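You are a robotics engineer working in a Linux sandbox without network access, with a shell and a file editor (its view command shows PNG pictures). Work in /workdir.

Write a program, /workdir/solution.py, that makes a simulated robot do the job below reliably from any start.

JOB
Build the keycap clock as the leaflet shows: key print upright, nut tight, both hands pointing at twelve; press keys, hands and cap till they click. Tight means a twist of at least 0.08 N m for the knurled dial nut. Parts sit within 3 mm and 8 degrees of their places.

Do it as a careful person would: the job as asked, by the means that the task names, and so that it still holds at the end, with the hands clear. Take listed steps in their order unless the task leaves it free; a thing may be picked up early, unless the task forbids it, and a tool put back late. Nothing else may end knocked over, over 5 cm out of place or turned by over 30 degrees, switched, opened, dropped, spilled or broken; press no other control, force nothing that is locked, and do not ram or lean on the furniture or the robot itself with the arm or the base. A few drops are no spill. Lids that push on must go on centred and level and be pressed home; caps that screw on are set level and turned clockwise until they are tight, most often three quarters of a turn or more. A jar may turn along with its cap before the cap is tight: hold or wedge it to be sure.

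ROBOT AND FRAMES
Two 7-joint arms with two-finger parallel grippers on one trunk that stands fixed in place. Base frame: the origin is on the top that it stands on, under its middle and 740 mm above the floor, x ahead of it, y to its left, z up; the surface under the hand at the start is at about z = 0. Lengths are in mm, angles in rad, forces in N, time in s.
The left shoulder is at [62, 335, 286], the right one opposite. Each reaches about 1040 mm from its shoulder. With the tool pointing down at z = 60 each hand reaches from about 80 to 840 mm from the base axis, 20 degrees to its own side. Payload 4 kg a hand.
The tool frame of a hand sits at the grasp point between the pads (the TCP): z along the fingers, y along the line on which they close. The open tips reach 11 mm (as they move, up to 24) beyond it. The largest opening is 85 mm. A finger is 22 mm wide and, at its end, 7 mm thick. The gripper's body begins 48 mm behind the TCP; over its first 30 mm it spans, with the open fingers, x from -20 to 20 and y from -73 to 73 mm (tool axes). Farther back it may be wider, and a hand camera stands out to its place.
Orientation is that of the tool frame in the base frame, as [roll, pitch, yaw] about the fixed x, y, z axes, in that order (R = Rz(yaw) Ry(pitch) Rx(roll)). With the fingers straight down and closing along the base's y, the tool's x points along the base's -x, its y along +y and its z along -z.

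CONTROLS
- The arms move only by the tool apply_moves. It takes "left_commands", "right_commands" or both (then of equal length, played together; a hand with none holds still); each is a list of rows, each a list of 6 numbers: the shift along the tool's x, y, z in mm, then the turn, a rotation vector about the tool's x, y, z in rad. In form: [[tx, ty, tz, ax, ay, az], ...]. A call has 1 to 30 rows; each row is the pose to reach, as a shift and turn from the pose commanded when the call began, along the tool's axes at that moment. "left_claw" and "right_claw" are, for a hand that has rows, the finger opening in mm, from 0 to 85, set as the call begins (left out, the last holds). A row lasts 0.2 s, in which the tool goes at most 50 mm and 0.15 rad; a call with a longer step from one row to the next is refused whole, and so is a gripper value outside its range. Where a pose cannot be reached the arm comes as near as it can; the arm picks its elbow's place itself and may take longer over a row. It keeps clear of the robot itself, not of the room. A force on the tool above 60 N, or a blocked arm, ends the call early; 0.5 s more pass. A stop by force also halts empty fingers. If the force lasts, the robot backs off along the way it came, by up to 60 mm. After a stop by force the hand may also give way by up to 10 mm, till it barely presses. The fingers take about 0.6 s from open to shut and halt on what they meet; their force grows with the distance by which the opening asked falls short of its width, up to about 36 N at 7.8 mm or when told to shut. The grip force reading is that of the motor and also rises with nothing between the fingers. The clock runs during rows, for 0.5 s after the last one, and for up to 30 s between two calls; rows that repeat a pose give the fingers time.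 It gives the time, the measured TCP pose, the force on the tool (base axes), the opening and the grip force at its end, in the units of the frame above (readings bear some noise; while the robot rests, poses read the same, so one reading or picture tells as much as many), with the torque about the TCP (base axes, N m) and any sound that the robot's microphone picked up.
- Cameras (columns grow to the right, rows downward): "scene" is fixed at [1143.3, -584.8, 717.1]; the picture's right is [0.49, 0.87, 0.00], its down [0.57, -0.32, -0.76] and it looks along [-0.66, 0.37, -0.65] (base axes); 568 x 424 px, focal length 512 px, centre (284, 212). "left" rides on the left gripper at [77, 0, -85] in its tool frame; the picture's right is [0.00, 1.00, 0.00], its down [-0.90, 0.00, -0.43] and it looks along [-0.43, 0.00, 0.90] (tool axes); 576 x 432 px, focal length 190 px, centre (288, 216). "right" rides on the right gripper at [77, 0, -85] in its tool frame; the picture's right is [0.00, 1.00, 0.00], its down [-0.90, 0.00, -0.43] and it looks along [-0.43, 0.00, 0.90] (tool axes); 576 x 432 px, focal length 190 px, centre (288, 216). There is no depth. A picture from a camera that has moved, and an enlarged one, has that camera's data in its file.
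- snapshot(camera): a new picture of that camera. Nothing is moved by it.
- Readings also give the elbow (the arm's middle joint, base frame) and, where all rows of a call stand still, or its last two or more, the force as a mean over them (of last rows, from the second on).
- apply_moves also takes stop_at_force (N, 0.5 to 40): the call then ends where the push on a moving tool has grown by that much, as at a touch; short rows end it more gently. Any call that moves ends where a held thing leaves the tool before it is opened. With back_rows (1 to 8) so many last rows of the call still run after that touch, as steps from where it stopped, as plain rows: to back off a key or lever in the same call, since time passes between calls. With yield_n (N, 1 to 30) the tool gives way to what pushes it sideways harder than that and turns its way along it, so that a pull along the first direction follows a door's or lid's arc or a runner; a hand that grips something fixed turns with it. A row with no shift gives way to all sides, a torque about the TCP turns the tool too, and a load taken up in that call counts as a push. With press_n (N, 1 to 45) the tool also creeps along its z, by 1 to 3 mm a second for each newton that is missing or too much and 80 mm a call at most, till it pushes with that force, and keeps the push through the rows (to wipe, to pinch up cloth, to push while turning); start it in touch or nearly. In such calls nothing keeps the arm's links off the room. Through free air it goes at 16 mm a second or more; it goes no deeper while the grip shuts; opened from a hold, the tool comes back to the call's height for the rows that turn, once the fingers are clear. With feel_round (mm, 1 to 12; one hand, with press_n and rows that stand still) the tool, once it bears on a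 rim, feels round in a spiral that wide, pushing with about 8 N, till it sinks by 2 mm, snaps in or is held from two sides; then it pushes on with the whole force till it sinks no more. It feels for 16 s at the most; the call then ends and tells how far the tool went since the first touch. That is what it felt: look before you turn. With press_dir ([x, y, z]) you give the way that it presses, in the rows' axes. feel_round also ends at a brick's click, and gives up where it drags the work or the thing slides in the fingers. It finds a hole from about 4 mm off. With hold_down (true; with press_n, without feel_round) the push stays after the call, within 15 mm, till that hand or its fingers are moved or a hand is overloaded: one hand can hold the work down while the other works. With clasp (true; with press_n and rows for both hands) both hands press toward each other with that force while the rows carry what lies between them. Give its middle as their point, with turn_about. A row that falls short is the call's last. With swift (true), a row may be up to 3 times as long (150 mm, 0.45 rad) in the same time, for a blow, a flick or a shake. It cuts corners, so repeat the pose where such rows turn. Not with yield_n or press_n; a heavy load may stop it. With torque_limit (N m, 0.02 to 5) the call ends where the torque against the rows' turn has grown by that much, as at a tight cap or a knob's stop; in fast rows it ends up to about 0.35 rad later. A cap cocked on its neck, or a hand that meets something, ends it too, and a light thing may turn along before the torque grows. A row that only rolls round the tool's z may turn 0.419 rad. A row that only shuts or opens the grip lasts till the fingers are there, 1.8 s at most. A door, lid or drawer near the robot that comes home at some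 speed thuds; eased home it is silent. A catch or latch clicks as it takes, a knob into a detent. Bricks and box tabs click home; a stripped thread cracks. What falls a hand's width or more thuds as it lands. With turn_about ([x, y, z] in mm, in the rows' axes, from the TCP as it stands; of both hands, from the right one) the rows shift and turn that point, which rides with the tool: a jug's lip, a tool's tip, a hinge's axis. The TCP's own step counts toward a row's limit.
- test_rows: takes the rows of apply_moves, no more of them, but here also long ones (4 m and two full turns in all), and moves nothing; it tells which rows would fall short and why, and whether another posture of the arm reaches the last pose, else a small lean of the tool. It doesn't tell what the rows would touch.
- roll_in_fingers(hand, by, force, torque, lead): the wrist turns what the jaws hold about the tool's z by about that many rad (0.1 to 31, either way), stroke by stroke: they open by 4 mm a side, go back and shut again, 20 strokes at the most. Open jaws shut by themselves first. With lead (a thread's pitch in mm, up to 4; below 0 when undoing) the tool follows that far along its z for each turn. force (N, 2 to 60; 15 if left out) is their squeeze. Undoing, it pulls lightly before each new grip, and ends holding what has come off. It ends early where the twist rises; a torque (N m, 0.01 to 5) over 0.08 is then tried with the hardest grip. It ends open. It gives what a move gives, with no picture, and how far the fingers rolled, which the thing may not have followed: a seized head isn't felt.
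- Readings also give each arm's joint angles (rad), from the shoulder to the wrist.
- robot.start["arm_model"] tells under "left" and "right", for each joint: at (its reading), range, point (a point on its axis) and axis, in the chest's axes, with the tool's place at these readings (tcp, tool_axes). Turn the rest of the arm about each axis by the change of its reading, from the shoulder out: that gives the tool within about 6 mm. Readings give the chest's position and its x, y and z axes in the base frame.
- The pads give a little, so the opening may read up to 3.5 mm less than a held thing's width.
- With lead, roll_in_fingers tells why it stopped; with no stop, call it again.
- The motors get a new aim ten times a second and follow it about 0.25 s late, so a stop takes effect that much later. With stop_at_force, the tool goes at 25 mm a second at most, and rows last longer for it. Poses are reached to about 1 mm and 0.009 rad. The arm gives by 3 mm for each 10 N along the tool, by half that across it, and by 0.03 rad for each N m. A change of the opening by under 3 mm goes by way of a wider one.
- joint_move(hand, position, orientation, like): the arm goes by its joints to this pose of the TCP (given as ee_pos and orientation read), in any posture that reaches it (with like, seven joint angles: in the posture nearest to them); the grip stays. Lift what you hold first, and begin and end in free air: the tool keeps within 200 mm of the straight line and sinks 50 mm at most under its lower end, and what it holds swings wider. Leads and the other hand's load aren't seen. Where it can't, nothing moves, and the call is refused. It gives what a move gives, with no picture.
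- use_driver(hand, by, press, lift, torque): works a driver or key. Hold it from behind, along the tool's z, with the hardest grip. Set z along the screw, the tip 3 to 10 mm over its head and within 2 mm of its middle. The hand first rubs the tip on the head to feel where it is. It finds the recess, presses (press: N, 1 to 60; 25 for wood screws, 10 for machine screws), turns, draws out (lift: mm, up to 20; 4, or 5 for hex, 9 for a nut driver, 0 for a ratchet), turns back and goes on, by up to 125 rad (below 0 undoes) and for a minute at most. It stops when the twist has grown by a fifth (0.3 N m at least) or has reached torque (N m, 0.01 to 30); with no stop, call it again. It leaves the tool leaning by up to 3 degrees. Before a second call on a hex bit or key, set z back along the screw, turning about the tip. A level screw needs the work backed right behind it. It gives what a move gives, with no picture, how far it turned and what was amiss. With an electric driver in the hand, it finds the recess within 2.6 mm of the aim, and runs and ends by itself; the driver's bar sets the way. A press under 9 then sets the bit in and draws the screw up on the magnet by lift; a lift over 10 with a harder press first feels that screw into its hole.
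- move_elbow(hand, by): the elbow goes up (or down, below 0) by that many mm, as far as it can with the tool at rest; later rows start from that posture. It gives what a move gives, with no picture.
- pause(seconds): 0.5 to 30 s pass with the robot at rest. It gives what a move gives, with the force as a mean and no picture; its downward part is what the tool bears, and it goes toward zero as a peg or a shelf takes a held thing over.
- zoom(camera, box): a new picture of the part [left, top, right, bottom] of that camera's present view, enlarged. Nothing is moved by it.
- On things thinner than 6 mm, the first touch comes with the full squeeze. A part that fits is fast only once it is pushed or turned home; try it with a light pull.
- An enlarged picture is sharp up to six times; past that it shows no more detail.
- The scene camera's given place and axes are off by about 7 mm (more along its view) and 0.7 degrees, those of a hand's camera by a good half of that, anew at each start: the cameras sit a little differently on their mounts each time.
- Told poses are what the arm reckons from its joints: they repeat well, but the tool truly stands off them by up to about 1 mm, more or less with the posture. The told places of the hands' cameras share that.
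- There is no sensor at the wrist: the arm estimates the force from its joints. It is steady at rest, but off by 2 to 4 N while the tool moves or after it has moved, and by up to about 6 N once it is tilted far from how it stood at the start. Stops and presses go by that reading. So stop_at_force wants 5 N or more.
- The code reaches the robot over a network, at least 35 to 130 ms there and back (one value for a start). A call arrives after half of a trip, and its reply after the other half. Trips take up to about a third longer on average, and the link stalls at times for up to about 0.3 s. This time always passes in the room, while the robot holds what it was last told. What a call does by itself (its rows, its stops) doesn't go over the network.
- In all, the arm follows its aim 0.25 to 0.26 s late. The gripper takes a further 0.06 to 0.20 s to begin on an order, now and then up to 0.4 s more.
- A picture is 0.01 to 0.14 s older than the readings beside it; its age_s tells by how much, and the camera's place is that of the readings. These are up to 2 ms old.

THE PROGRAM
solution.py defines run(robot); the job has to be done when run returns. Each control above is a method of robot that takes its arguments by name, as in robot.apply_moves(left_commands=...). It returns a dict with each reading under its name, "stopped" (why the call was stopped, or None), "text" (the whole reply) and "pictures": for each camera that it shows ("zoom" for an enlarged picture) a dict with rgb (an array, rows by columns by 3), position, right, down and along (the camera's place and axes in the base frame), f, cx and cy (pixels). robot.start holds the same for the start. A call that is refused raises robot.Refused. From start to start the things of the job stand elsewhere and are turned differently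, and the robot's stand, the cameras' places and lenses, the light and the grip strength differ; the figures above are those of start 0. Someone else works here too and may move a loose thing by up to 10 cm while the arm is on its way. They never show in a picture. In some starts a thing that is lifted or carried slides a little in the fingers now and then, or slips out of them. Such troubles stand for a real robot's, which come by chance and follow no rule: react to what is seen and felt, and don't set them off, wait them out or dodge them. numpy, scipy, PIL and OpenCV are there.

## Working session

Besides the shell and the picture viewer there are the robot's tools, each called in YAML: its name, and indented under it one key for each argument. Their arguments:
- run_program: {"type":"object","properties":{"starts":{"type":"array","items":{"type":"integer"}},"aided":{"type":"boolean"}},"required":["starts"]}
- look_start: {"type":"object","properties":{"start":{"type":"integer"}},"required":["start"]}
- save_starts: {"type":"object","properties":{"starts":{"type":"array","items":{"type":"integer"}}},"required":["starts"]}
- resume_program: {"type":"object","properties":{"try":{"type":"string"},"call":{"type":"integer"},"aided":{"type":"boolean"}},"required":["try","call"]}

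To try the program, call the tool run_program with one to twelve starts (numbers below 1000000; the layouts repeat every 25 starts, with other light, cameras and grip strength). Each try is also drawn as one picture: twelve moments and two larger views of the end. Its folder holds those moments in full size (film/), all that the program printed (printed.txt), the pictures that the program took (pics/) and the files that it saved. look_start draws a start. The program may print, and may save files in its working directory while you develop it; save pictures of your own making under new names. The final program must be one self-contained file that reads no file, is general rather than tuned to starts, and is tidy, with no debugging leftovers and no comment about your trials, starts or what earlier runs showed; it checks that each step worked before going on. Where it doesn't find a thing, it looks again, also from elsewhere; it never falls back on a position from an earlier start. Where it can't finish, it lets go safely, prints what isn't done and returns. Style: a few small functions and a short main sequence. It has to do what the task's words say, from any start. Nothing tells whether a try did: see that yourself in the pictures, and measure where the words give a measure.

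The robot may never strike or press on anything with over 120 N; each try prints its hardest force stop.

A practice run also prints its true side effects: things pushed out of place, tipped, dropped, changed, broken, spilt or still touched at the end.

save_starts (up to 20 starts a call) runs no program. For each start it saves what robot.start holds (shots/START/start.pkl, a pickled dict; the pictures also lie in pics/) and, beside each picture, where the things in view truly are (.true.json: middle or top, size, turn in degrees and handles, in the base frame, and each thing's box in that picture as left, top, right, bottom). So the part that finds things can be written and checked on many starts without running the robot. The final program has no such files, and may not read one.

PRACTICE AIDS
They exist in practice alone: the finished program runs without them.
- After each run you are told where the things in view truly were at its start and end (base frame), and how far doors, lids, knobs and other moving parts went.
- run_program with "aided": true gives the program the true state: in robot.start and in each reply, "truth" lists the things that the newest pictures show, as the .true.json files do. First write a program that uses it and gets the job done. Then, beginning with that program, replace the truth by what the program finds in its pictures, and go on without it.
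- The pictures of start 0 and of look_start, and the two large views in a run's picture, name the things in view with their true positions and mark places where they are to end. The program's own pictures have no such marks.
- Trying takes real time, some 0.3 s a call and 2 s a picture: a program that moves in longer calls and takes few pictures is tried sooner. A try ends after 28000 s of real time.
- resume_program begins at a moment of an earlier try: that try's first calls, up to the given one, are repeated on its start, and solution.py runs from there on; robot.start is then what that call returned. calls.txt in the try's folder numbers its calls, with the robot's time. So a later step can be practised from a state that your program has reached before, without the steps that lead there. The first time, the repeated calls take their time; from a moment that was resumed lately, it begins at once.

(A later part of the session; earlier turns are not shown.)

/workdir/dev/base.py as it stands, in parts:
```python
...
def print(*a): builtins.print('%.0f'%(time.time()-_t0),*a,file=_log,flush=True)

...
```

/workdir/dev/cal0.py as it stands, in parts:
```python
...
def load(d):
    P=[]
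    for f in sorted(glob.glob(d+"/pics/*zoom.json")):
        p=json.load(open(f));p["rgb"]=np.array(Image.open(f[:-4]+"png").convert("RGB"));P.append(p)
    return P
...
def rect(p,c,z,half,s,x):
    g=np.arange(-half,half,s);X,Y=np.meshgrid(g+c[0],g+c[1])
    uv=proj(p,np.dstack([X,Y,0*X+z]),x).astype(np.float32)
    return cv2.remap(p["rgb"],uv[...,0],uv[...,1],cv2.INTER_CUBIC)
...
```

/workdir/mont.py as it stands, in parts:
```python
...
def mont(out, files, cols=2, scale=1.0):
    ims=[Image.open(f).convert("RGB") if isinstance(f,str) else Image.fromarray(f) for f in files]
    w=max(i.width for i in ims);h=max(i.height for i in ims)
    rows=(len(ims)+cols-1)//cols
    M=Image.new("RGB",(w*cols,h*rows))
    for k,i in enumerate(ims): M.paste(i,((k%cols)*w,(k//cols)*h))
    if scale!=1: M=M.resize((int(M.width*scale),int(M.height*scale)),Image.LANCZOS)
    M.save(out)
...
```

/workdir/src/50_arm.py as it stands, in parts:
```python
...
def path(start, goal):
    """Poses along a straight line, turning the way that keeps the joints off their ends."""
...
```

```bash
cd /workdir && cat src/*.py
```

```text
"""Builds the keycap clock with the right arm, guided by its hand camera.

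Lengths are in mm, angles in rad. A pose is a 4 x 4 matrix in the base frame. The frame of a part
sits under its middle, with z up and y toward twelve o'clock.
"""
from dataclasses import dataclass
from itertools import product

import cv2
import numpy as np
from numpy.linalg import inv, norm
from scipy import ndimage
from scipy.optimize import least_squares, linear_sum_assignment
from scipy.spatial import ConvexHull
from scipy.spatial.transform import Rotation


class Setback(Exception):
    """A step did not work this time."""


# ---------------------------------------------------------------- geometry

def shift(x=0.0, y=0.0, z=0.0):
    pose = np.eye(4)
    pose[:3, 3] = x, y, z
    return pose


def turn(x=0.0, y=0.0, z=0.0):
    pose = np.eye(4)
    pose[:3, :3] = cv2.Rodrigues(np.array([x, y, z], float))[0]
    return pose


def step(row):
    """The pose for six numbers: a shift and a rotation vector."""
    return shift(*row[:3]) @ turn(*row[3:])


def as_row(pose):
    return np.r_[pose[:3, 3], Rotation.from_matrix(pose[:3, :3]).as_rotvec()]


def moved(pose, points):
    return points @ pose[:3, :3].T + pose[:3, 3]


def heading(vector):
    return np.arctan2(vector[1], vector[0])


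def pointing_down(position, yaw):
    return shift(*position) @ turn(z=yaw) @ turn(x=np.pi)


def ring(radius, z=0.0, count=32):
    angles = np.arange(count) * 2 * np.pi / count
    return np.c_[radius * np.cos(angles), radius * np.sin(angles), np.full(count, z)]


def square(half, z):
    return np.array([[x, y, z] for x, y in product((-half, half), repeat=2)])


# ---------------------------------------------------------------- the kit

def cylinder(radius, bottom, top, count=32):
    return np.r_[ring(radius, bottom, count), ring(radius, top, count)]


def clock_hand(hub, bore, root, belly, belly_at, length):
    outline = [(-root, hub + 2), (root, hub + 2), (-belly, belly_at), (belly, belly_at), (0, length)]
    blade = np.array([[x, y, z] for (x, y), z in product(outline, (0.7, 1.4))])
    return [ConvexHull(cylinder(hub, 0, 8.4)), ConvexHull(cylinder(bore, 8.39, 8.4)), ConvexHull(blade)]


@dataclass(eq=False)
class Part:
    name: str
    kind: str
    solids: list  # convex pieces of its shape
    colour: tuple  # see tones(), relative to the dial's face
    seat: tuple  # its place in the dial's frame
    width: float
    height: float

    @property
    def points(self):
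        return np.concatenate([solid.points for solid in self.solids])

    def middle(self, pose):
        return moved(pose, np.array([0, 0, self.height / 2]))


def keycap(hour, colour):
    angle = hour * np.pi / 6
    shape = [ConvexHull(np.r_[square(8.95, 0), square(6.6, 13)])]
    return Part(f"key F{hour}", "key", shape, colour, (80 * np.sin(angle), 80 * np.cos(angle), 0), 18, 13)


KEY_COLOURS = [(0, 0, 0)] * 12
KEYS = [keycap(hour, colour) for hour, colour in enumerate(KEY_COLOURS, 1)]
NUT = Part("dial nut", "nut", [ConvexHull(cylinder(11.6, 0, 8.4)), ConvexHull(cylinder(4.2, 8.39, 8.4))],
           (0, 0, 0), (0, 0, 0), 23.2, 8.4)
HOUR_HAND = Part("hour hand", "hand", clock_hand(9, 3.2, 3.45, 5.1, 31.8, 46),
                 (0, 0, 0), (0, 0, 10.2), 18, 8.4)
MINUTE_HAND = Part("minute hand", "hand", clock_hand(7.5, 2.2, 3.0, 3.5, 46, 66),
                   (0, 0, 0), (0, 0, 19.2), 15, 8.4)
CAP = Part("cap", "cap", [ConvexHull(np.r_[cylinder(6.55, 0, 9), ring(3.5, 10.2), [[0, 0, 10.7]]])],
           (0, 0, 0), (0, 0, 28.2), 13, 10)
PARTS = KEYS + [NUT, HOUR_HAND, MINUTE_HAND, CAP]  # in the leaflet's order

DIAL_RADIUS, FACE_RADIUS, DIAL_THICKNESS = 100.0, 96.0, 24.0
MARK = np.array([[x, y, z] for (x, y), z in product([(-6, 50), (6, 50), (0, 62)], (0, 0.01))])
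STUB = np.r_[square(5.5, 0), square(5.5, 4.3)]


# ---------------------------------------------------------------- pictures

class View:
    """A picture with the pose and lens of its camera."""

    def __init__(self, picture, mount_error=np.eye(4)):
        told = shift(*picture["position"])
        axes = np.array([picture["right"], picture["down"], picture["along"]]).T
        told[:3, :3] = Rotation.from_matrix(axes).as_matrix()
        self.pose = told @ mount_error
        self.rgb = np.asarray(picture["rgb"], np.uint8)
        self.focal, self.centre = picture["f"], np.array([picture["cx"], picture["cy"]]) - 0.5

    def project(self, points):
        local = (points - self.pose[:3, 3]) @ self.pose[:3, :3]
        return local[..., :2] / np.maximum(local[..., 2:], 1) * self.focal + self.centre

    def covers(self, pixels, border=0):
        return ((pixels >= border) & (pixels <= np.array(self.rgb.shape[1::-1]) - 1 - border)).all(-1)

    def colours(self, points):
        """The colours seen at a two-dimensional array of points."""
        return sample(self.rgb, self.project(points))


def sample(image, pixels):
    return cv2.remap(image, pixels.astype(np.float32), None, cv2.INTER_LINEAR,
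                     borderMode=cv2.BORDER_REPLICATE)


def grid(xs, ys, z):
    return np.stack(np.meshgrid(xs, ys, [z]), -1)[:, :, 0].astype(float)


def tones(rgb):
    """Redness, blueness and brightness on a log scale, so that light only adds an offset."""
    red, green, blue = np.moveaxis(np.log(np.asarray(rgb, np.float32) + 15), -1, 0)
    return np.stack([red - green, blue - green, (red + green + blue) / 3], -1)


def disc(diameter):
    return cv2.getStructuringElement(cv2.MORPH_ELLIPSE, (int(diameter) | 1,) * 2)


def standing_out(rgb, px_per_mm):
    """Marks what is small and differs from the surface around it, leaving out shadows."""
    surface = cv2.medianBlur(rgb, min(int(50 * px_per_mm) | 1, 255))
    change = tones(cv2.GaussianBlur(rgb.astype(np.float32), (0, 0), 0.5 + 0.2 * px_per_mm)) - tones(surface)
    light = change[..., 2]
    contrast = np.hypot(norm(change[..., :2], axis=-1) / 0.07,
                        np.where(light > 0, np.minimum(light / 0.25, 2), light / 0.4))
    body = cv2.morphologyEx(contrast, cv2.MORPH_OPEN, disc(4 * px_per_mm))
    level = np.clip(0.4 * cv2.dilate(body, np.ones((int(10 * px_per_mm),) * 2)), 1, 2.2)
    mask = cv2.morphologyEx(np.uint8(contrast > level), cv2.MORPH_CLOSE, disc(px_per_mm))
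    return cv2.morphologyEx(mask, cv2.MORPH_OPEN, disc(2.5 * px_per_mm))


def patches(mask, least, most):
    """The pixels (column, row) of each connected patch whose area lies within the limits."""
    count, labels, stats, _ = cv2.connectedComponentsWithStats(np.uint8(mask))
    return [np.argwhere(labels == i)[:, ::-1] for i in range(1, count) if least < stats[i, 4] < most]


def visible_edges(solid, pose, view):
    """Points along the visible edges of a convex solid, with the edges' normals in the picture."""
    planes = solid.equations
    front = planes[:, :3] @ moved(inv(pose), view.pose[:3, 3]) + planes[:, 3] > 0
    pixels = view.project(moved(pose, solid.points))
    points, normals = [], []
    for face in np.flatnonzero(front):
        for corner, other in enumerate(solid.neighbors[face]):
            if not front[other] or (other > face and planes[face, :3] @ planes[other, :3] < 0.7):
                a, b = solid.simplices[face, corner - 1], solid.simplices[face, corner - 2]
                along = pixels[b] - pixels[a]
                count = int(min(norm(along), 400) / 5) + 1
                shares = (np.arange(count)[:, None] + 0.5) / count
                points.extend(solid.points[a] + shares * (solid.points[b] - solid.points[a]))
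                normals.extend([along[::-1] * [1, -1] / (norm(along) + 1e-9)] * count)
    return np.array(points), np.array(normals)


def match_edges(solids, pose, view, reach):
    """For each point on the model's edges: the sharpest step in colour across it, within reach."""
    points, normals = map(np.concatenate, zip(*(visible_edges(s, pose, view) for s in solids)))
    pixels = view.project(moved(pose, points))
    offsets = np.arange(-reach - 1, reach + 1.01, 0.25)
    across = pixels[:, None] + normals[:, None] * offsets[:, None]
    sideways = (normals[:, ::-1] * [1, -1])[:, None]
    image = np.sqrt(view.rgb.astype(np.float32))
    profile = np.mean([sample(image, across + k * sideways) for k in range(-3, 4)], axis=0)
    steps = norm(profile[:, 8:] - profile[:, :-8], axis=2)
    offsets = offsets[4:-4]
    best = (steps * (1 - 0.4 * (offsets / reach) ** 4)).argmax(1)
    weights = np.clip(steps.max(1) / 0.5 - 0.3, 0, 1) * view.covers(pixels, 3)
    return points, normals, pixels + normals * offsets[best, None], weights


def edge_misses(pose, view, match):
    points, normals, found, _ = match
    return ((view.project(moved(pose, points)) - found) * normals).sum(1)


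def fit_edges(solids, pose, views, reaches=(6, 3, 2), free=range(6)):
    """Moves a model onto the edges in the views. Gives its pose and the share of edges that fit."""
    def varied(change):
        row = np.zeros(6)
        row[list(free)] = change
        return pose @ step(row * [1, 1, 1, 0.05, 0.05, 0.05])

    def residuals(change):
        trial = varied(change)
        return np.concatenate([0.3 * change] + [m[3] * edge_misses(trial, v, m) for v, m in pairs])

    for reach in reaches:
        pairs = [(view, match_edges(solids, pose, view, reach)) for view in views]
        pose = varied(least_squares(residuals, np.zeros(len(free)), loss="cauchy",
                                    f_scale=reach / 3, ftol=1e-4).x)
    pairs = [(view, match_edges(solids, pose, view, 5)) for view in views]
    return pose, np.concatenate([m[3] * (abs(edge_misses(pose, v, m)) < 1.8) for v, m in pairs]).mean()


def fit_outlines(part, near, views, outlines):
    """Poses in which the part casts the outlines seen, the best first."""
    directions = ring(1, count=36)[:, :2].T
    extents = [(outline @ directions).max(0) for outline in outlines]
    hull = part.points[ConvexHull(part.points).vertices]
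    origin = (hull.min(0) + hull.max(0)) / 2

    def misses(points):
        return [(view.project(points) @ directions).max(-2) - e for view, e in zip(views, extents)]

    middle = least_squares(lambda p: np.concatenate([directions @ m for m in misses(p[None])]), near).x
    spins = {"key": np.arange(0, 90, 22.5), "hand": np.arange(0, 360, 90)}.get(part.kind, [0])
    poses = []
    for tilt in (0, 25, 50, 75, 100, 125, 150, 180):
        angles = list(product(np.arange(0, 360, 15), [tilt], spins))
        turns = Rotation.from_euler("ZXZ", angles, degrees=True)
        gaps = misses((hull - origin) @ turns.inv().as_matrix() + middle)
        costs = sum(((g - g @ directions.T @ directions / 18) ** 2).sum(1) for g in gaps)
        start = step(np.r_[middle, turns[int(costs.argmin())].as_rotvec()])
        found = least_squares(lambda row: np.concatenate(misses(moved(start @ step(row), hull - origin))),
                              np.zeros(6), x_scale=[1, 1, 1, 0.1, 0.1, 0.1], loss="cauchy", f_scale=2,
                              max_nfev=15)
        poses.append((found.cost, start @ step(found.x) @ shift(*-origin)))
    return [pose for _, pose in sorted(poses, key=lambda pair: pair[0])]


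# ---------------------------------------------------------------- the arm

SHOULDER = np.array([60.0, -330.0, 285.8])
UPPER_ARM, FOREARM, WRIST_TO_TCP = 420.8, 314.3, 309.5
TIP = 24.3  # how far the nearly shut fingers reach beyond the TCP


def posture(tool):
    """Joint angles for a tool pose, with the elbow straight up."""
    wrist = tool[:3, 3] - WRIST_TO_TCP * tool[:3, 2] - SHOULDER
    reach = np.clip(norm(wrist), UPPER_ARM - FOREARM + 1, UPPER_ARM + FOREARM - 0.1)
    elbow = np.arccos((reach**2 - UPPER_ARM**2 - FOREARM**2) / (2 * UPPER_ARM * FOREARM))
    lift = np.arccos(wrist[2] / norm(wrist)) - np.arcsin(FOREARM * np.sin(elbow) / reach)
    rest = (turn(z=heading(wrist)) @ turn(y=lift + elbow)).T @ tool
    return np.array([heading(wrist), lift, 0.0, elbow, -heading(rest[:, 2]),
                     np.arccos(np.clip(rest[2, 2], -1, 1)), heading(rest[2])])


def reachable(tool):
    joints = posture(tool)
    return (0.3 < joints[3] < 2.42 and abs(joints[4]) < 2.6
            and 0.2 < joints[5] < 1.95 and abs(joints[6]) < 2.85)


def path(start, goal):
    """Poses along a straight line, turning the way that keeps the joints off their ends."""
    first, last = posture(start), posture(goal)
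    count = int(max(norm(goal[:3, 3] - start[:3, 3]) / 40, abs(last - first).max() / 0.14)) + 1
    while True:
        poses = []
        for share in np.linspace(0, 1, count + 1):
            q = first + share * (last - first)
            poses.append(shift(*(start + share * (goal - start))[:3, 3]) @ turn(z=q[0])
                         @ turn(y=q[1] + q[3]) @ turn(z=-q[4]) @ turn(y=q[5]) @ turn(z=np.pi - q[6]))
        if all(norm(as_row(inv(a) @ b)[3:]) < 0.145 for a, b in zip(poses, poses[1:])):
            return poses[1:]
        count += 1


class Arm:
    """The right arm with its gripper and camera."""

    def __init__(self, robot):
        self.robot, self.reply = robot, robot.start
        self.aim = self.tool
        first = robot.start["pictures"]["right"]
        self.wide = View(first)
        self.mount = inv(self.tool) @ self.wide.pose
        self.mount_error = np.eye(4)

    @property
    def tool(self):
        rotation = Rotation.from_euler("xyz", self.reply["right_orientation"])
        return step(np.r_[self.reply["right_ee_pos"], rotation.as_rotvec()])

    @property
    def width(self):
        return self.reply["right_width"]

    def play(self, poses, claw=None, **options):
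        """One call of apply_moves through poses of the base frame."""
        if claw is not None:
            options["right_claw"] = float(claw)
        rows = [as_row(inv(self.aim) @ pose).tolist() for pose in poses]
        self.reply = self.robot.apply_moves(right_commands=rows, **options)
        miss = as_row(inv(poses[-1]) @ self.tool)
        arrived = not self.reply["stopped"] and "press_n" not in options and norm(miss[:3]) < 2
        self.aim = poses[-1] @ step(miss * (0.3 if arrived and norm(miss[3:]) < 0.02 else 1))

    def move(self, goal, claw=None, **options):
        poses = path(self.aim, goal) + [goal]
        for first in range(0, len(poses), 20):
            self.play(poses[first:first + 20], claw, **options)
            if self.reply["stopped"]:
                raise Setback("the arm met something on its way")
        miss = as_row(inv(goal) @ self.tool)
        if norm(miss[:3]) > 4 or norm(miss[3:]) > 0.05:
            raise Setback("the arm fell short of its goal")

    def rise(self, height):
        self.move(shift(z=max(0, height - self.aim[2, 3])) @ self.aim)

    def straighten(self, goal):
        """Goes by the joints to a pose in free air, with the elbow up."""
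        orientation = Rotation.from_matrix(goal[:3, :3]).as_euler("xyz")
        self.reply = self.robot.joint_move(hand="right", position=goal[:3, 3].tolist(),
                                           orientation=orientation.tolist(), like=posture(goal).tolist())
        self.aim = goal

    def grip(self, claw):
        self.play([self.aim], claw)

    def look(self, point, zoom):
        """An enlarged picture around a point."""
        size = np.array(self.wide.rgb.shape[1::-1])
        half = size / (2 * zoom)
        seen = moved(self.wide.pose @ inv(self.tool @ self.mount @ self.mount_error), np.asarray(point))
        middle = np.clip(self.wide.project(seen), half, size - half)
        box = np.r_[middle - half, middle + half].round().astype(int).tolist()
        return View(self.robot.zoom(camera="right", box=box)["pictures"]["zoom"], self.mount_error)
```

```bash
cd /workdir && cat dev/collect.py dev/off.py dev/t1.py dev/cal0.py dev/base.py; ls runs runs/011_start2 shots | head -80
```

```text
import pickle,time
def run(robot):
    out=[];log=open("log.txt","w");t0=time.time()
    try:
        s=robot.start
        up=[[0,0,-25*i,0,0,0] for i in range(1,5)]
        d=250-s["left_ee_pos"][1]
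        robot.apply_moves(left_commands=up+[[0,d*i/8,-100,0,0,0] for i in range(1,9)])
        arm=Arm(robot)
        arm.straighten(pointing_down([520,-175,380],-np.pi/2))
        for x in (230,520,810): out.append(("survey",None,vars(arm.look([x,-200,15],2))))
        for t in s["truth"][1:]:
            c=np.array(t["centre"]);v=(c-SHOULDER)[:2]
            p=SHOULDER[:2]+v/norm(v)*np.clip(norm(v),330,690);yaw=heading(v)-np.pi/2
            for dx in (-70,20):
                arm.move(pointing_down([*p,110],yaw)@shift(dx))
                out.append(("close",t,vars(arm.look(c+np.random.randn(3)*[4,4,0],4))))
                print("%.0f"%(time.time()-t0),arm.reply["t"],np.round(as_row(inv(pointing_down([*p,110],yaw)@shift(dx))@arm.tool),3),np.round(posture(arm.tool)-arm.reply["right_joint angles"],2),file=log)
    finally: pickle.dump(out,open("out.pkl","wb"))
import glob,pickle,sys,time
exec("".join(open(f).read() for f in sorted(glob.glob("/workdir/src/*.py"))))
sys.path.insert(0,"/workdir"); from mont import mont
np.set_printoptions(precision=2,suppress=True,linewidth=200)
def mk(d,old=False):
    v=View.__new__(View);v.__dict__.update(d)
    if isinstance(v.rgb,bytes): v.rgb=cv2.imdecode(np.frombuffer(v.rgb,np.uint8),1)
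    if old: v.centre=v.centre-.5
    return v
def draw(view,solids,pose,size=200,extra=None,margin=1.4):
    uv=np.concatenate([view.project(moved(pose,visible_edges(s,pose,view)[0])) for s in solids]);uv=uv[view.covers(uv)]
    if not len(uv): return cv2.resize(view.rgb,(size,size))
    c=(uv.min(0)+uv.max(0))/2;k=size/margin/np.ptp(uv,axis=0).max()
    im=view.rgb.copy()
    if extra is not None: cv2.polylines(im,[cv2.convexHull(extra.astype(np.int32))],True,(255,0,255))
    im=cv2.warpAffine(im,np.array([[k,0,size/2-k*c[0]],[0,k,size/2-k*c[1]]]),(size,size),flags=cv2.INTER_CUBIC)
    for u in (uv-c)*k+size/2: cv2.circle(im,tuple(int(round(a)) for a in u),0,(0,255,255),-1)
    return im
def label(im,t): cv2.putText(im,t,(2,12),0,.42,(0,0,0),3);cv2.putText(im,t,(2,12),0,.42,(255,255,0),1);return im
from off import *
ims=[];res={}
for s in (2,3,4,6,8,11):
    D=pickle.load(open(f"runs/011_start{s}/out.pkl","rb"))[3:];E=[];t0=time.time()
    for i,part in enumerate(PARTS[:15]):
        t=D[2*i][1];c=np.array(t["centre"]);V=[mk(d[2],1) for d in D[2*i:2*i+2]];O=[]
        for v in V:
            k=v.focal/norm(v.pose[:3,3]-c)
            ps=patches(standing_out(v.rgb,k),60*k*k,2000*k*k)
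            O.append(min(ps,key=lambda p:norm(p.mean(0)-v.project(c))))
        fits=[fit_edges(part.solids,p,V) for p in fit_outlines(part,c,V,O)[:4]]
        pose,sc=max(fits,key=lambda f:f[1]);res[s,i]=pose
        tilt=np.degrees(np.arccos(pose[2,2]));dy=(np.degrees(heading(pose[:,0]))-t["yaw"]+45)%90-45
        E.append([sc,tilt-t["tilt"],dy if i!=12 else 0,*(part.middle(pose)-c if i<13 else [0,0,0])])
        if sc<.7 or abs(tilt-t["tilt"])>4 or t["tilt"]:
            print(s,part.name,np.array(E[-1]),t["tilt"],[(round(f[1],2),int(np.degrees(np.arccos(f[0][2,2])))) for f in fits])
            for v,o in zip(V,O): ims.append(label(draw(v,part.solids,pose,150,o),f"{s} {i+1}"))
    print(s,np.median(E,0),time.time()-t0)
mont("tmp/a.png",ims[:60],12)
pickle.dump(res,open("tmp/poses.pkl","wb"))
import json,glob,pickle,numpy as np,cv2
from PIL import Image
from scipy.spatial.transform import Rotation as Rot
from scipy.optimize import least_squares
from scipy.spatial import cKDTree
from scipy import ndimage
np.set_printoptions(precision=3,suppress=True,linewidth=200)
def load(d):
    P=[]
    for f in sorted(glob.glob(d+"/pics/*zoom.json")):
        p=json.load(open(f));p["rgb"]=np.array(Image.open(f[:-4]+"png").convert("RGB"));P.append(p)
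    return P
def cam(p,x):
    R=np.array([p["right"],p["down"],p["along"]]).T
    return R@Rot.from_rotvec(x[3:6]).as_matrix(),np.array(p["position"])+R@x[:3]
def proj(p,X,x):
    R,t=cam(p,x);c=(X-t)@R;n=c[...,:2]/c[...,2:]
    n=n*(1+x[6]+x[7]*(n**2).sum(-1,keepdims=True))+x[8:10]
    return n*p["f"]+[p["cx"],p["cy"]]
def back(p,uv,z,x):
    R,t=cam(p,x);n0=(np.asarray(uv)-[p["cx"],p["cy"]])/p["f"]-x[8:10];n=n0
    for i in range(5): n=n0/(1+x[6]+x[7]*(n**2).sum(-1,keepdims=True))
    d=np.c_[n,np.ones(len(n))]@R.T
    return t+d*((z-t[2])/d[:,2:])
def rect(p,c,z,half,s,x):
    g=np.arange(-half,half,s);X,Y=np.meshgrid(g+c[0],g+c[1])
    uv=proj(p,np.dstack([X,Y,0*X+z]),x).astype(np.float32)
    return cv2.remap(p["rgb"],uv[...,0],uv[...,1],cv2.INTER_CUBIC)
def dots(p,c,z,x):
    s=.25;im=rect(p,c,z,110,s,x).astype(np.float32)
    g=np.log(im[...,1]+5)
    t=np.zeros((25,25),np.float32);cv2.circle(t,(12,12),7,-1,-1);t=cv2.GaussianBlur(t,(0,0),1)
    m=cv2.matchTemplate(g,t,cv2.TM_CCOEFF_NORMED)
    pk=np.argwhere((m==ndimage.maximum_filter(m,9))&(m>.8));o=[]
    for v,u in pk:
        if im[v+12,u+12,1]<im[v+12,u+12,0] or not(0<v<m.shape[0]-1 and 0<u<m.shape[1]-1): continue
        du=.5*(m[v,u-1]-m[v,u+1])/(m[v,u-1]+m[v,u+1]-2*m[v,u]);dv=.5*(m[v-1,u]-m[v+1,u])/(m[v-1,u]+m[v+1,u]-2*m[v,u])
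        o.append([c[0]-110+(u+12+du)*s,c[1]-110+(v+12+dv)*s,z])
    return np.array(o)
if __name__=="__main__":
    P=load("runs/005_start0")[:15];x=np.zeros(10);c=[526,-135];z=33
    D=[dots(p,c,z,x) for p in P];print([len(d) for d in D])
    UV=[proj(p,d,x) for p,d in zip(P,D)]
    tr=cKDTree(D[0]);M=[]
    for d in D:
        df=(D[0][None]-d[:,None]).reshape(-1,3);df=df[np.linalg.norm(df,axis=1)<20]
        n=cKDTree(df).query_ball_point(df,1.2,return_length=True);sh=df[n.argmax()]
        e,j=tr.query(d+sh);ok=e<1.5
        H,_=cv2.findHomography(d[ok,:2],D[0][j[ok],:2],cv2.RANSAC,.5)
        e,j=cKDTree(D[0][:,:2]).query(cv2.perspectiveTransform(d[None,:,:2],H)[0]);ok=e<.5
        M.append((np.where(ok)[0],j[ok]));print(sh,ok.sum(),e[ok].std())
    def res(y,split=False):
        W=[back(p,uv[i],y[10],y)[:,:2] for p,uv,(i,j) in zip(P,UV,M)]
        S=np.zeros((len(D[0]),2));N=np.zeros(len(D[0]))
        for w,(i,j) in zip(W,M): S[j]+=w;N[j]+=1
        r=[w-S[j]/N[j,None] for w,(i,j) in zip(W,M)]
        return r if split else np.concatenate(r).ravel()
    for free in ([0,1,2,3,4,5,10],[0,1,2,3,4,5,6,10],[0,1,2,3,4,5,6,7,10],list(range(11))):
        y=np.r_[np.zeros(10),z]
        def f(v): y[free]=v;return res(y)
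        r=least_squares(f,y[free].copy(),x_scale="jac");f(r.x)
        print(y,np.sqrt((r.fun**2).mean()));print(np.array([np.r_[q.mean(0),q.std(0)] for q in res(y,True)]).T)
        np.save(f"tmp/cal{len(free)}.npy",y)
import numpy as np, pickle, cv2
from scipy.spatial.transform import Rotation as Rot
np.set_printoptions(precision=2, suppress=True, linewidth=200)

def down(yaw):
    """tool pointing down with its x axis along the heading yaw"""
    return Rot.from_euler("xyz", [np.pi, 0, yaw]).as_matrix()

class Arm:
    def __init__(s, robot, side):
        s.robot, s.side, s.r = robot, side, robot.start
    @property
    def p(s): return np.array(s.r[s.side+"_ee_pos"], float)
    @property
    def R(s): return Rot.from_euler("xyz", s.r[s.side+"_orientation"]).as_matrix()
    @property
    def q(s): return np.array(s.r[s.side+"_joint angles"])
    def rows(s, rows, claw=None, **kw):
        kw[s.side+"_commands"] = np.asarray(rows,float).tolist()
        if claw is not None: kw[s.side+"_claw"] = float(claw)
        s.r = s.robot.apply_moves(**kw)
        return s.r
    def go(s, p=None, R=None, claw=None, step=40, **kw):
        d = np.zeros(3) if p is None else s.R.T @ (np.asarray(p)-s.p)
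        w = np.zeros(3) if R is None else Rot.from_matrix(s.R.T @ R).as_rotvec()
        n = int(min(30,max(1, np.ceil(np.linalg.norm(d)/step), np.ceil(np.linalg.norm(w)/0.14))))
        return s.rows(np.outer(np.arange(1,n+1)/n, np.r_[d,w]), claw, **kw)
    def show(s, tag=""):
        r=s.r; k=s.side
        extra=[l for l in r["text"].split("\n") if not l.startswith(("t:","left_","right_","chest","right joints allow","left joints allow")) and l!=r["stopped"]]
        print(tag, "t",r["t"], "p",s.p, "o",r[k+"_orientation"], "F",r[k+"_ft_force"], "M",r[k+"_moment"], "w",r[k+"_width"], "g",r[k+"_gripper_force"], "stop",r["stopped"], extra)

CAM_P=np.array([77.,0,-85]); a=np.radians(25.6)
CAM_R=np.array([[0,1,0],[-np.cos(a),0,-np.sin(a)],[-np.sin(a),0,np.cos(a)]]).T
def zoom_at(arm, X, k=6):
    c=(arm.R@CAM_R).T@(np.asarray(X)-arm.p-arm.R@CAM_P)
    u,v=288+190.3*c[0]/c[2],216+190.3*c[1]/c[2]
    w,h=288/k,216/k
    u=np.clip(u,w,576-w);v=np.clip(v,h,432-h)
    r=arm.robot.zoom(camera=arm.side,box=[int(round(x)) for x in (u-w,v-h,u+w,v+h)])
    return r

import builtins
_log=open("log.txt","w")
import time;_t0=time.time()
def print(*a): builtins.print('%.0f'%(time.time()-_t0),*a,file=_log,flush=True)

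SH=np.array([60.,-330,285.8]);UP,FORE,HAND=420.8,314.3,309.5
def posture(p,R):
    w=np.asarray(p)-HAND*R[:,2]-SH
    d=np.linalg.norm(w)
    if not 250<d<730: return None
    q1=np.arctan2(w[1],w[0])
    q4=np.arccos((d*d-UP**2-FORE**2)/(2*UP*FORE))
    q2=np.arccos(w[2]/d)-np.arccos((d*d+UP**2-FORE**2)/(2*d*UP))
    M=Rot.from_euler("ZY",[q1,q2+q4]).inv()*Rot.from_matrix(R)*Rot.from_euler("z",np.pi)
    a,b,c=M.as_euler("ZYZ")
    return np.array([q1,q2,0,q4,-a,b,-c])
def jump(A,p,R):
    q=posture(p,R)
    A.r=A.robot.joint_move(hand=A.side,position=list(map(float,p)),orientation=Rot.from_matrix(R).as_euler("xyz").tolist(),like=q.tolist())
    print("jump",q,A.q,A.p-p,A.r["t"])
def tilt(R,t): return R@Rot.from_euler("y",t).as_matrix()
out=[]
def shot(A,X,k,tag=""):
    r=zoom_at(A,X,k); p=dict(r["pictures"]["zoom"]); p["rgb"]=np.array(r["pictures"]["zoom"]["rgb"]); p.update(p_=A.p,R_=A.R,tag=tag,truth=r.get("truth"),w=A.r[A.side+"_width"]); out.append(p); return p
def save(): pickle.dump(out,open("out.pkl","wb"))

def run(robot):
    try: main(robot)
    finally: save()
def fine(A,p,R,tag=""):
    for i in range(4):
        A.go(p,R if i==0 else None); e=A.p-p; print("  fine",tag,e,Rot.from_matrix(A.R@R.T).as_rotvec()*1000)
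        if np.linalg.norm(e)<.3: break
def truth(pic,c):
    t=min(pic["truth"],key=lambda t:np.linalg.norm(np.array(t["centre"])-c)+(100 if "round" in t["name"] else 0)); print("   truth",t,[(u["centre"],u["yaw"]) for u in pic["truth"] if "round" in u["name"]])
runs:
002_start0
003_start3
004_start3
005_start0
006_start0
007_start0
008_start0
009_start0
010_start0
011_start11
011_start2
011_start3
011_start4
011_start6
011_start8

runs/011_start2:
calls.txt
film
film.png
log.txt
out.pkl
pics
printed.txt
solution.py

shots:
0
1
10
11
2
3
4
5
6
7
8
9
```

View /workdir/start0/pics/000_scene.png

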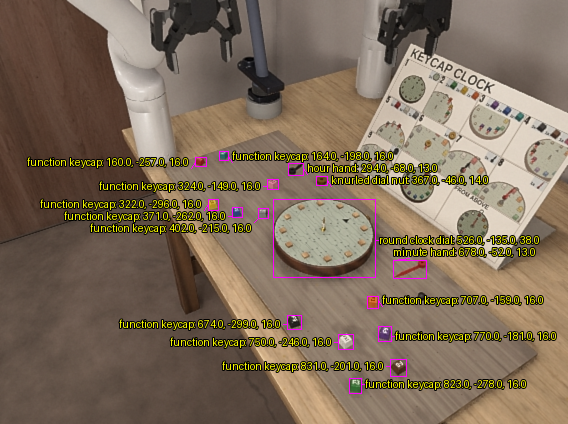

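```bash
cd /workdir && cat > tmp/v.py <<'E'
import sys; sys.path.insert(0,'dev')
from off import *
ims=[]
for s in (2,3,6,11):
    D=pickle.load(open(f"runs/011_start{s}/out.pkl","rb"))[:3]
    ims+=[d[2]["rgb"] for d in D]
mont("tmp/a.png",ims,3)
print(ims[0].shape)
E
python3 tmp/v.py; ls runs/005_start0/pics | head -40; cat mont.py
```

```text
(432, 576, 3)
000_left.json
000_left.png
000_right.json
000_right.png
000_scene.json
000_scene.png
005_zoom.json
005_zoom.png
008_zoom.json
008_zoom.png
010_zoom.json
010_zoom.png
013_zoom.json
013_zoom.png
015_zoom.json
015_zoom.png
018_zoom.json
018_zoom.png
020_zoom.json
020_zoom.png
023_zoom.json
023_zoom.png
026_zoom.json
026_zoom.png
029_zoom.json
029_zoom.png
030_zoom.json
030_zoom.png
036_zoom.json
036_zoom.png
037_zoom.json
037_zoom.png
042_zoom.json
042_zoom.png
043_zoom.json
043_zoom.png
047_zoom.json
047_zoom.png
049_zoom.json
049_zoom.png
import sys
from PIL import Image
def mont(out, files, cols=2, scale=1.0):
    ims=[Image.open(f).convert("RGB") if isinstance(f,str) else Image.fromarray(f) for f in files]
    w=max(i.width for i in ims);h=max(i.height for i in ims)
    rows=(len(ims)+cols-1)//cols
    M=Image.new("RGB",(w*cols,h*rows))
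    for k,i in enumerate(ims): M.paste(i,((k%cols)*w,(k//cols)*h))
    if scale!=1: M=M.resize((int(M.width*scale),int(M.height*scale)),Image.LANCZOS)
    M.save(out)
if __name__=="__main__":
    mont(sys.argv[1],sys.argv[4:],int(sys.argv[2]),float(sys.argv[3]))
```

View /workdir/tmp/a.png

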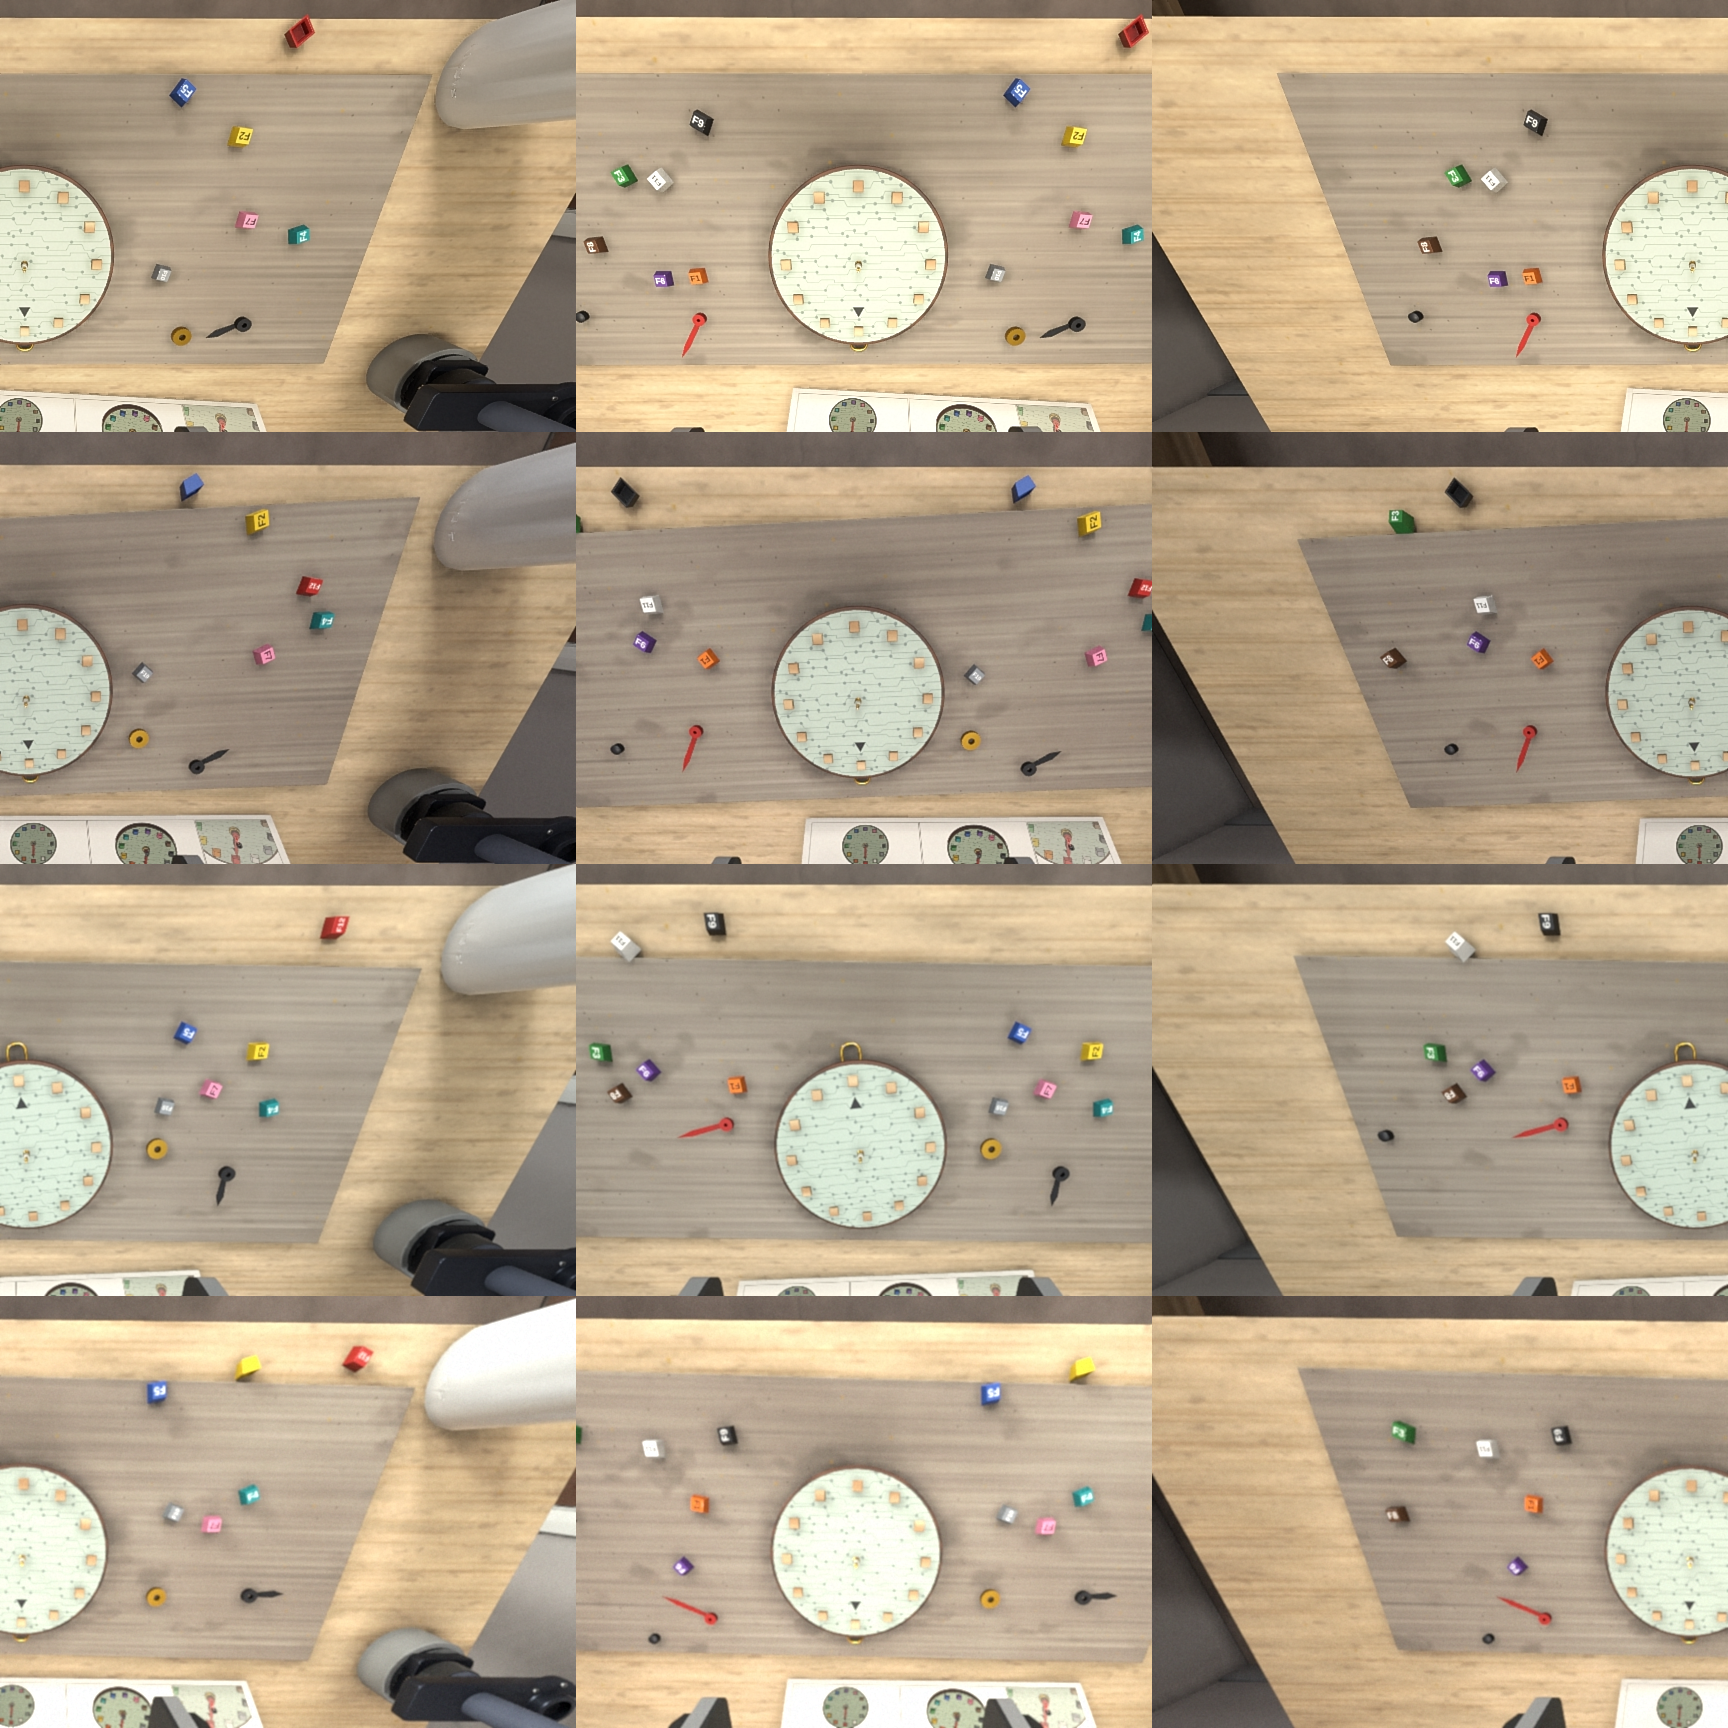

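```bash
cd /workdir && cat > tmp/v.py <<'E'
import sys; sys.path.insert(0,'dev'); sys.path.insert(0,'.')
from cal0 import *
from mont import mont
P=load("runs/005_start0")[:15];x=np.load("tmp/cal7.npy");print(x)
a=rect(P[0],[526,-145],33.2,110,.25,x)[::-1];b=rect(P[5],[526,-145],33.2,110,.25,x)[::-1]
mont("tmp/a.png",[a,b],2)
E
python3 tmp/v.py
```

```text
[-2.908  0.051 -2.687  0.002 -0.002 -0.009  0.     0.     0.     0.    33.214]
```

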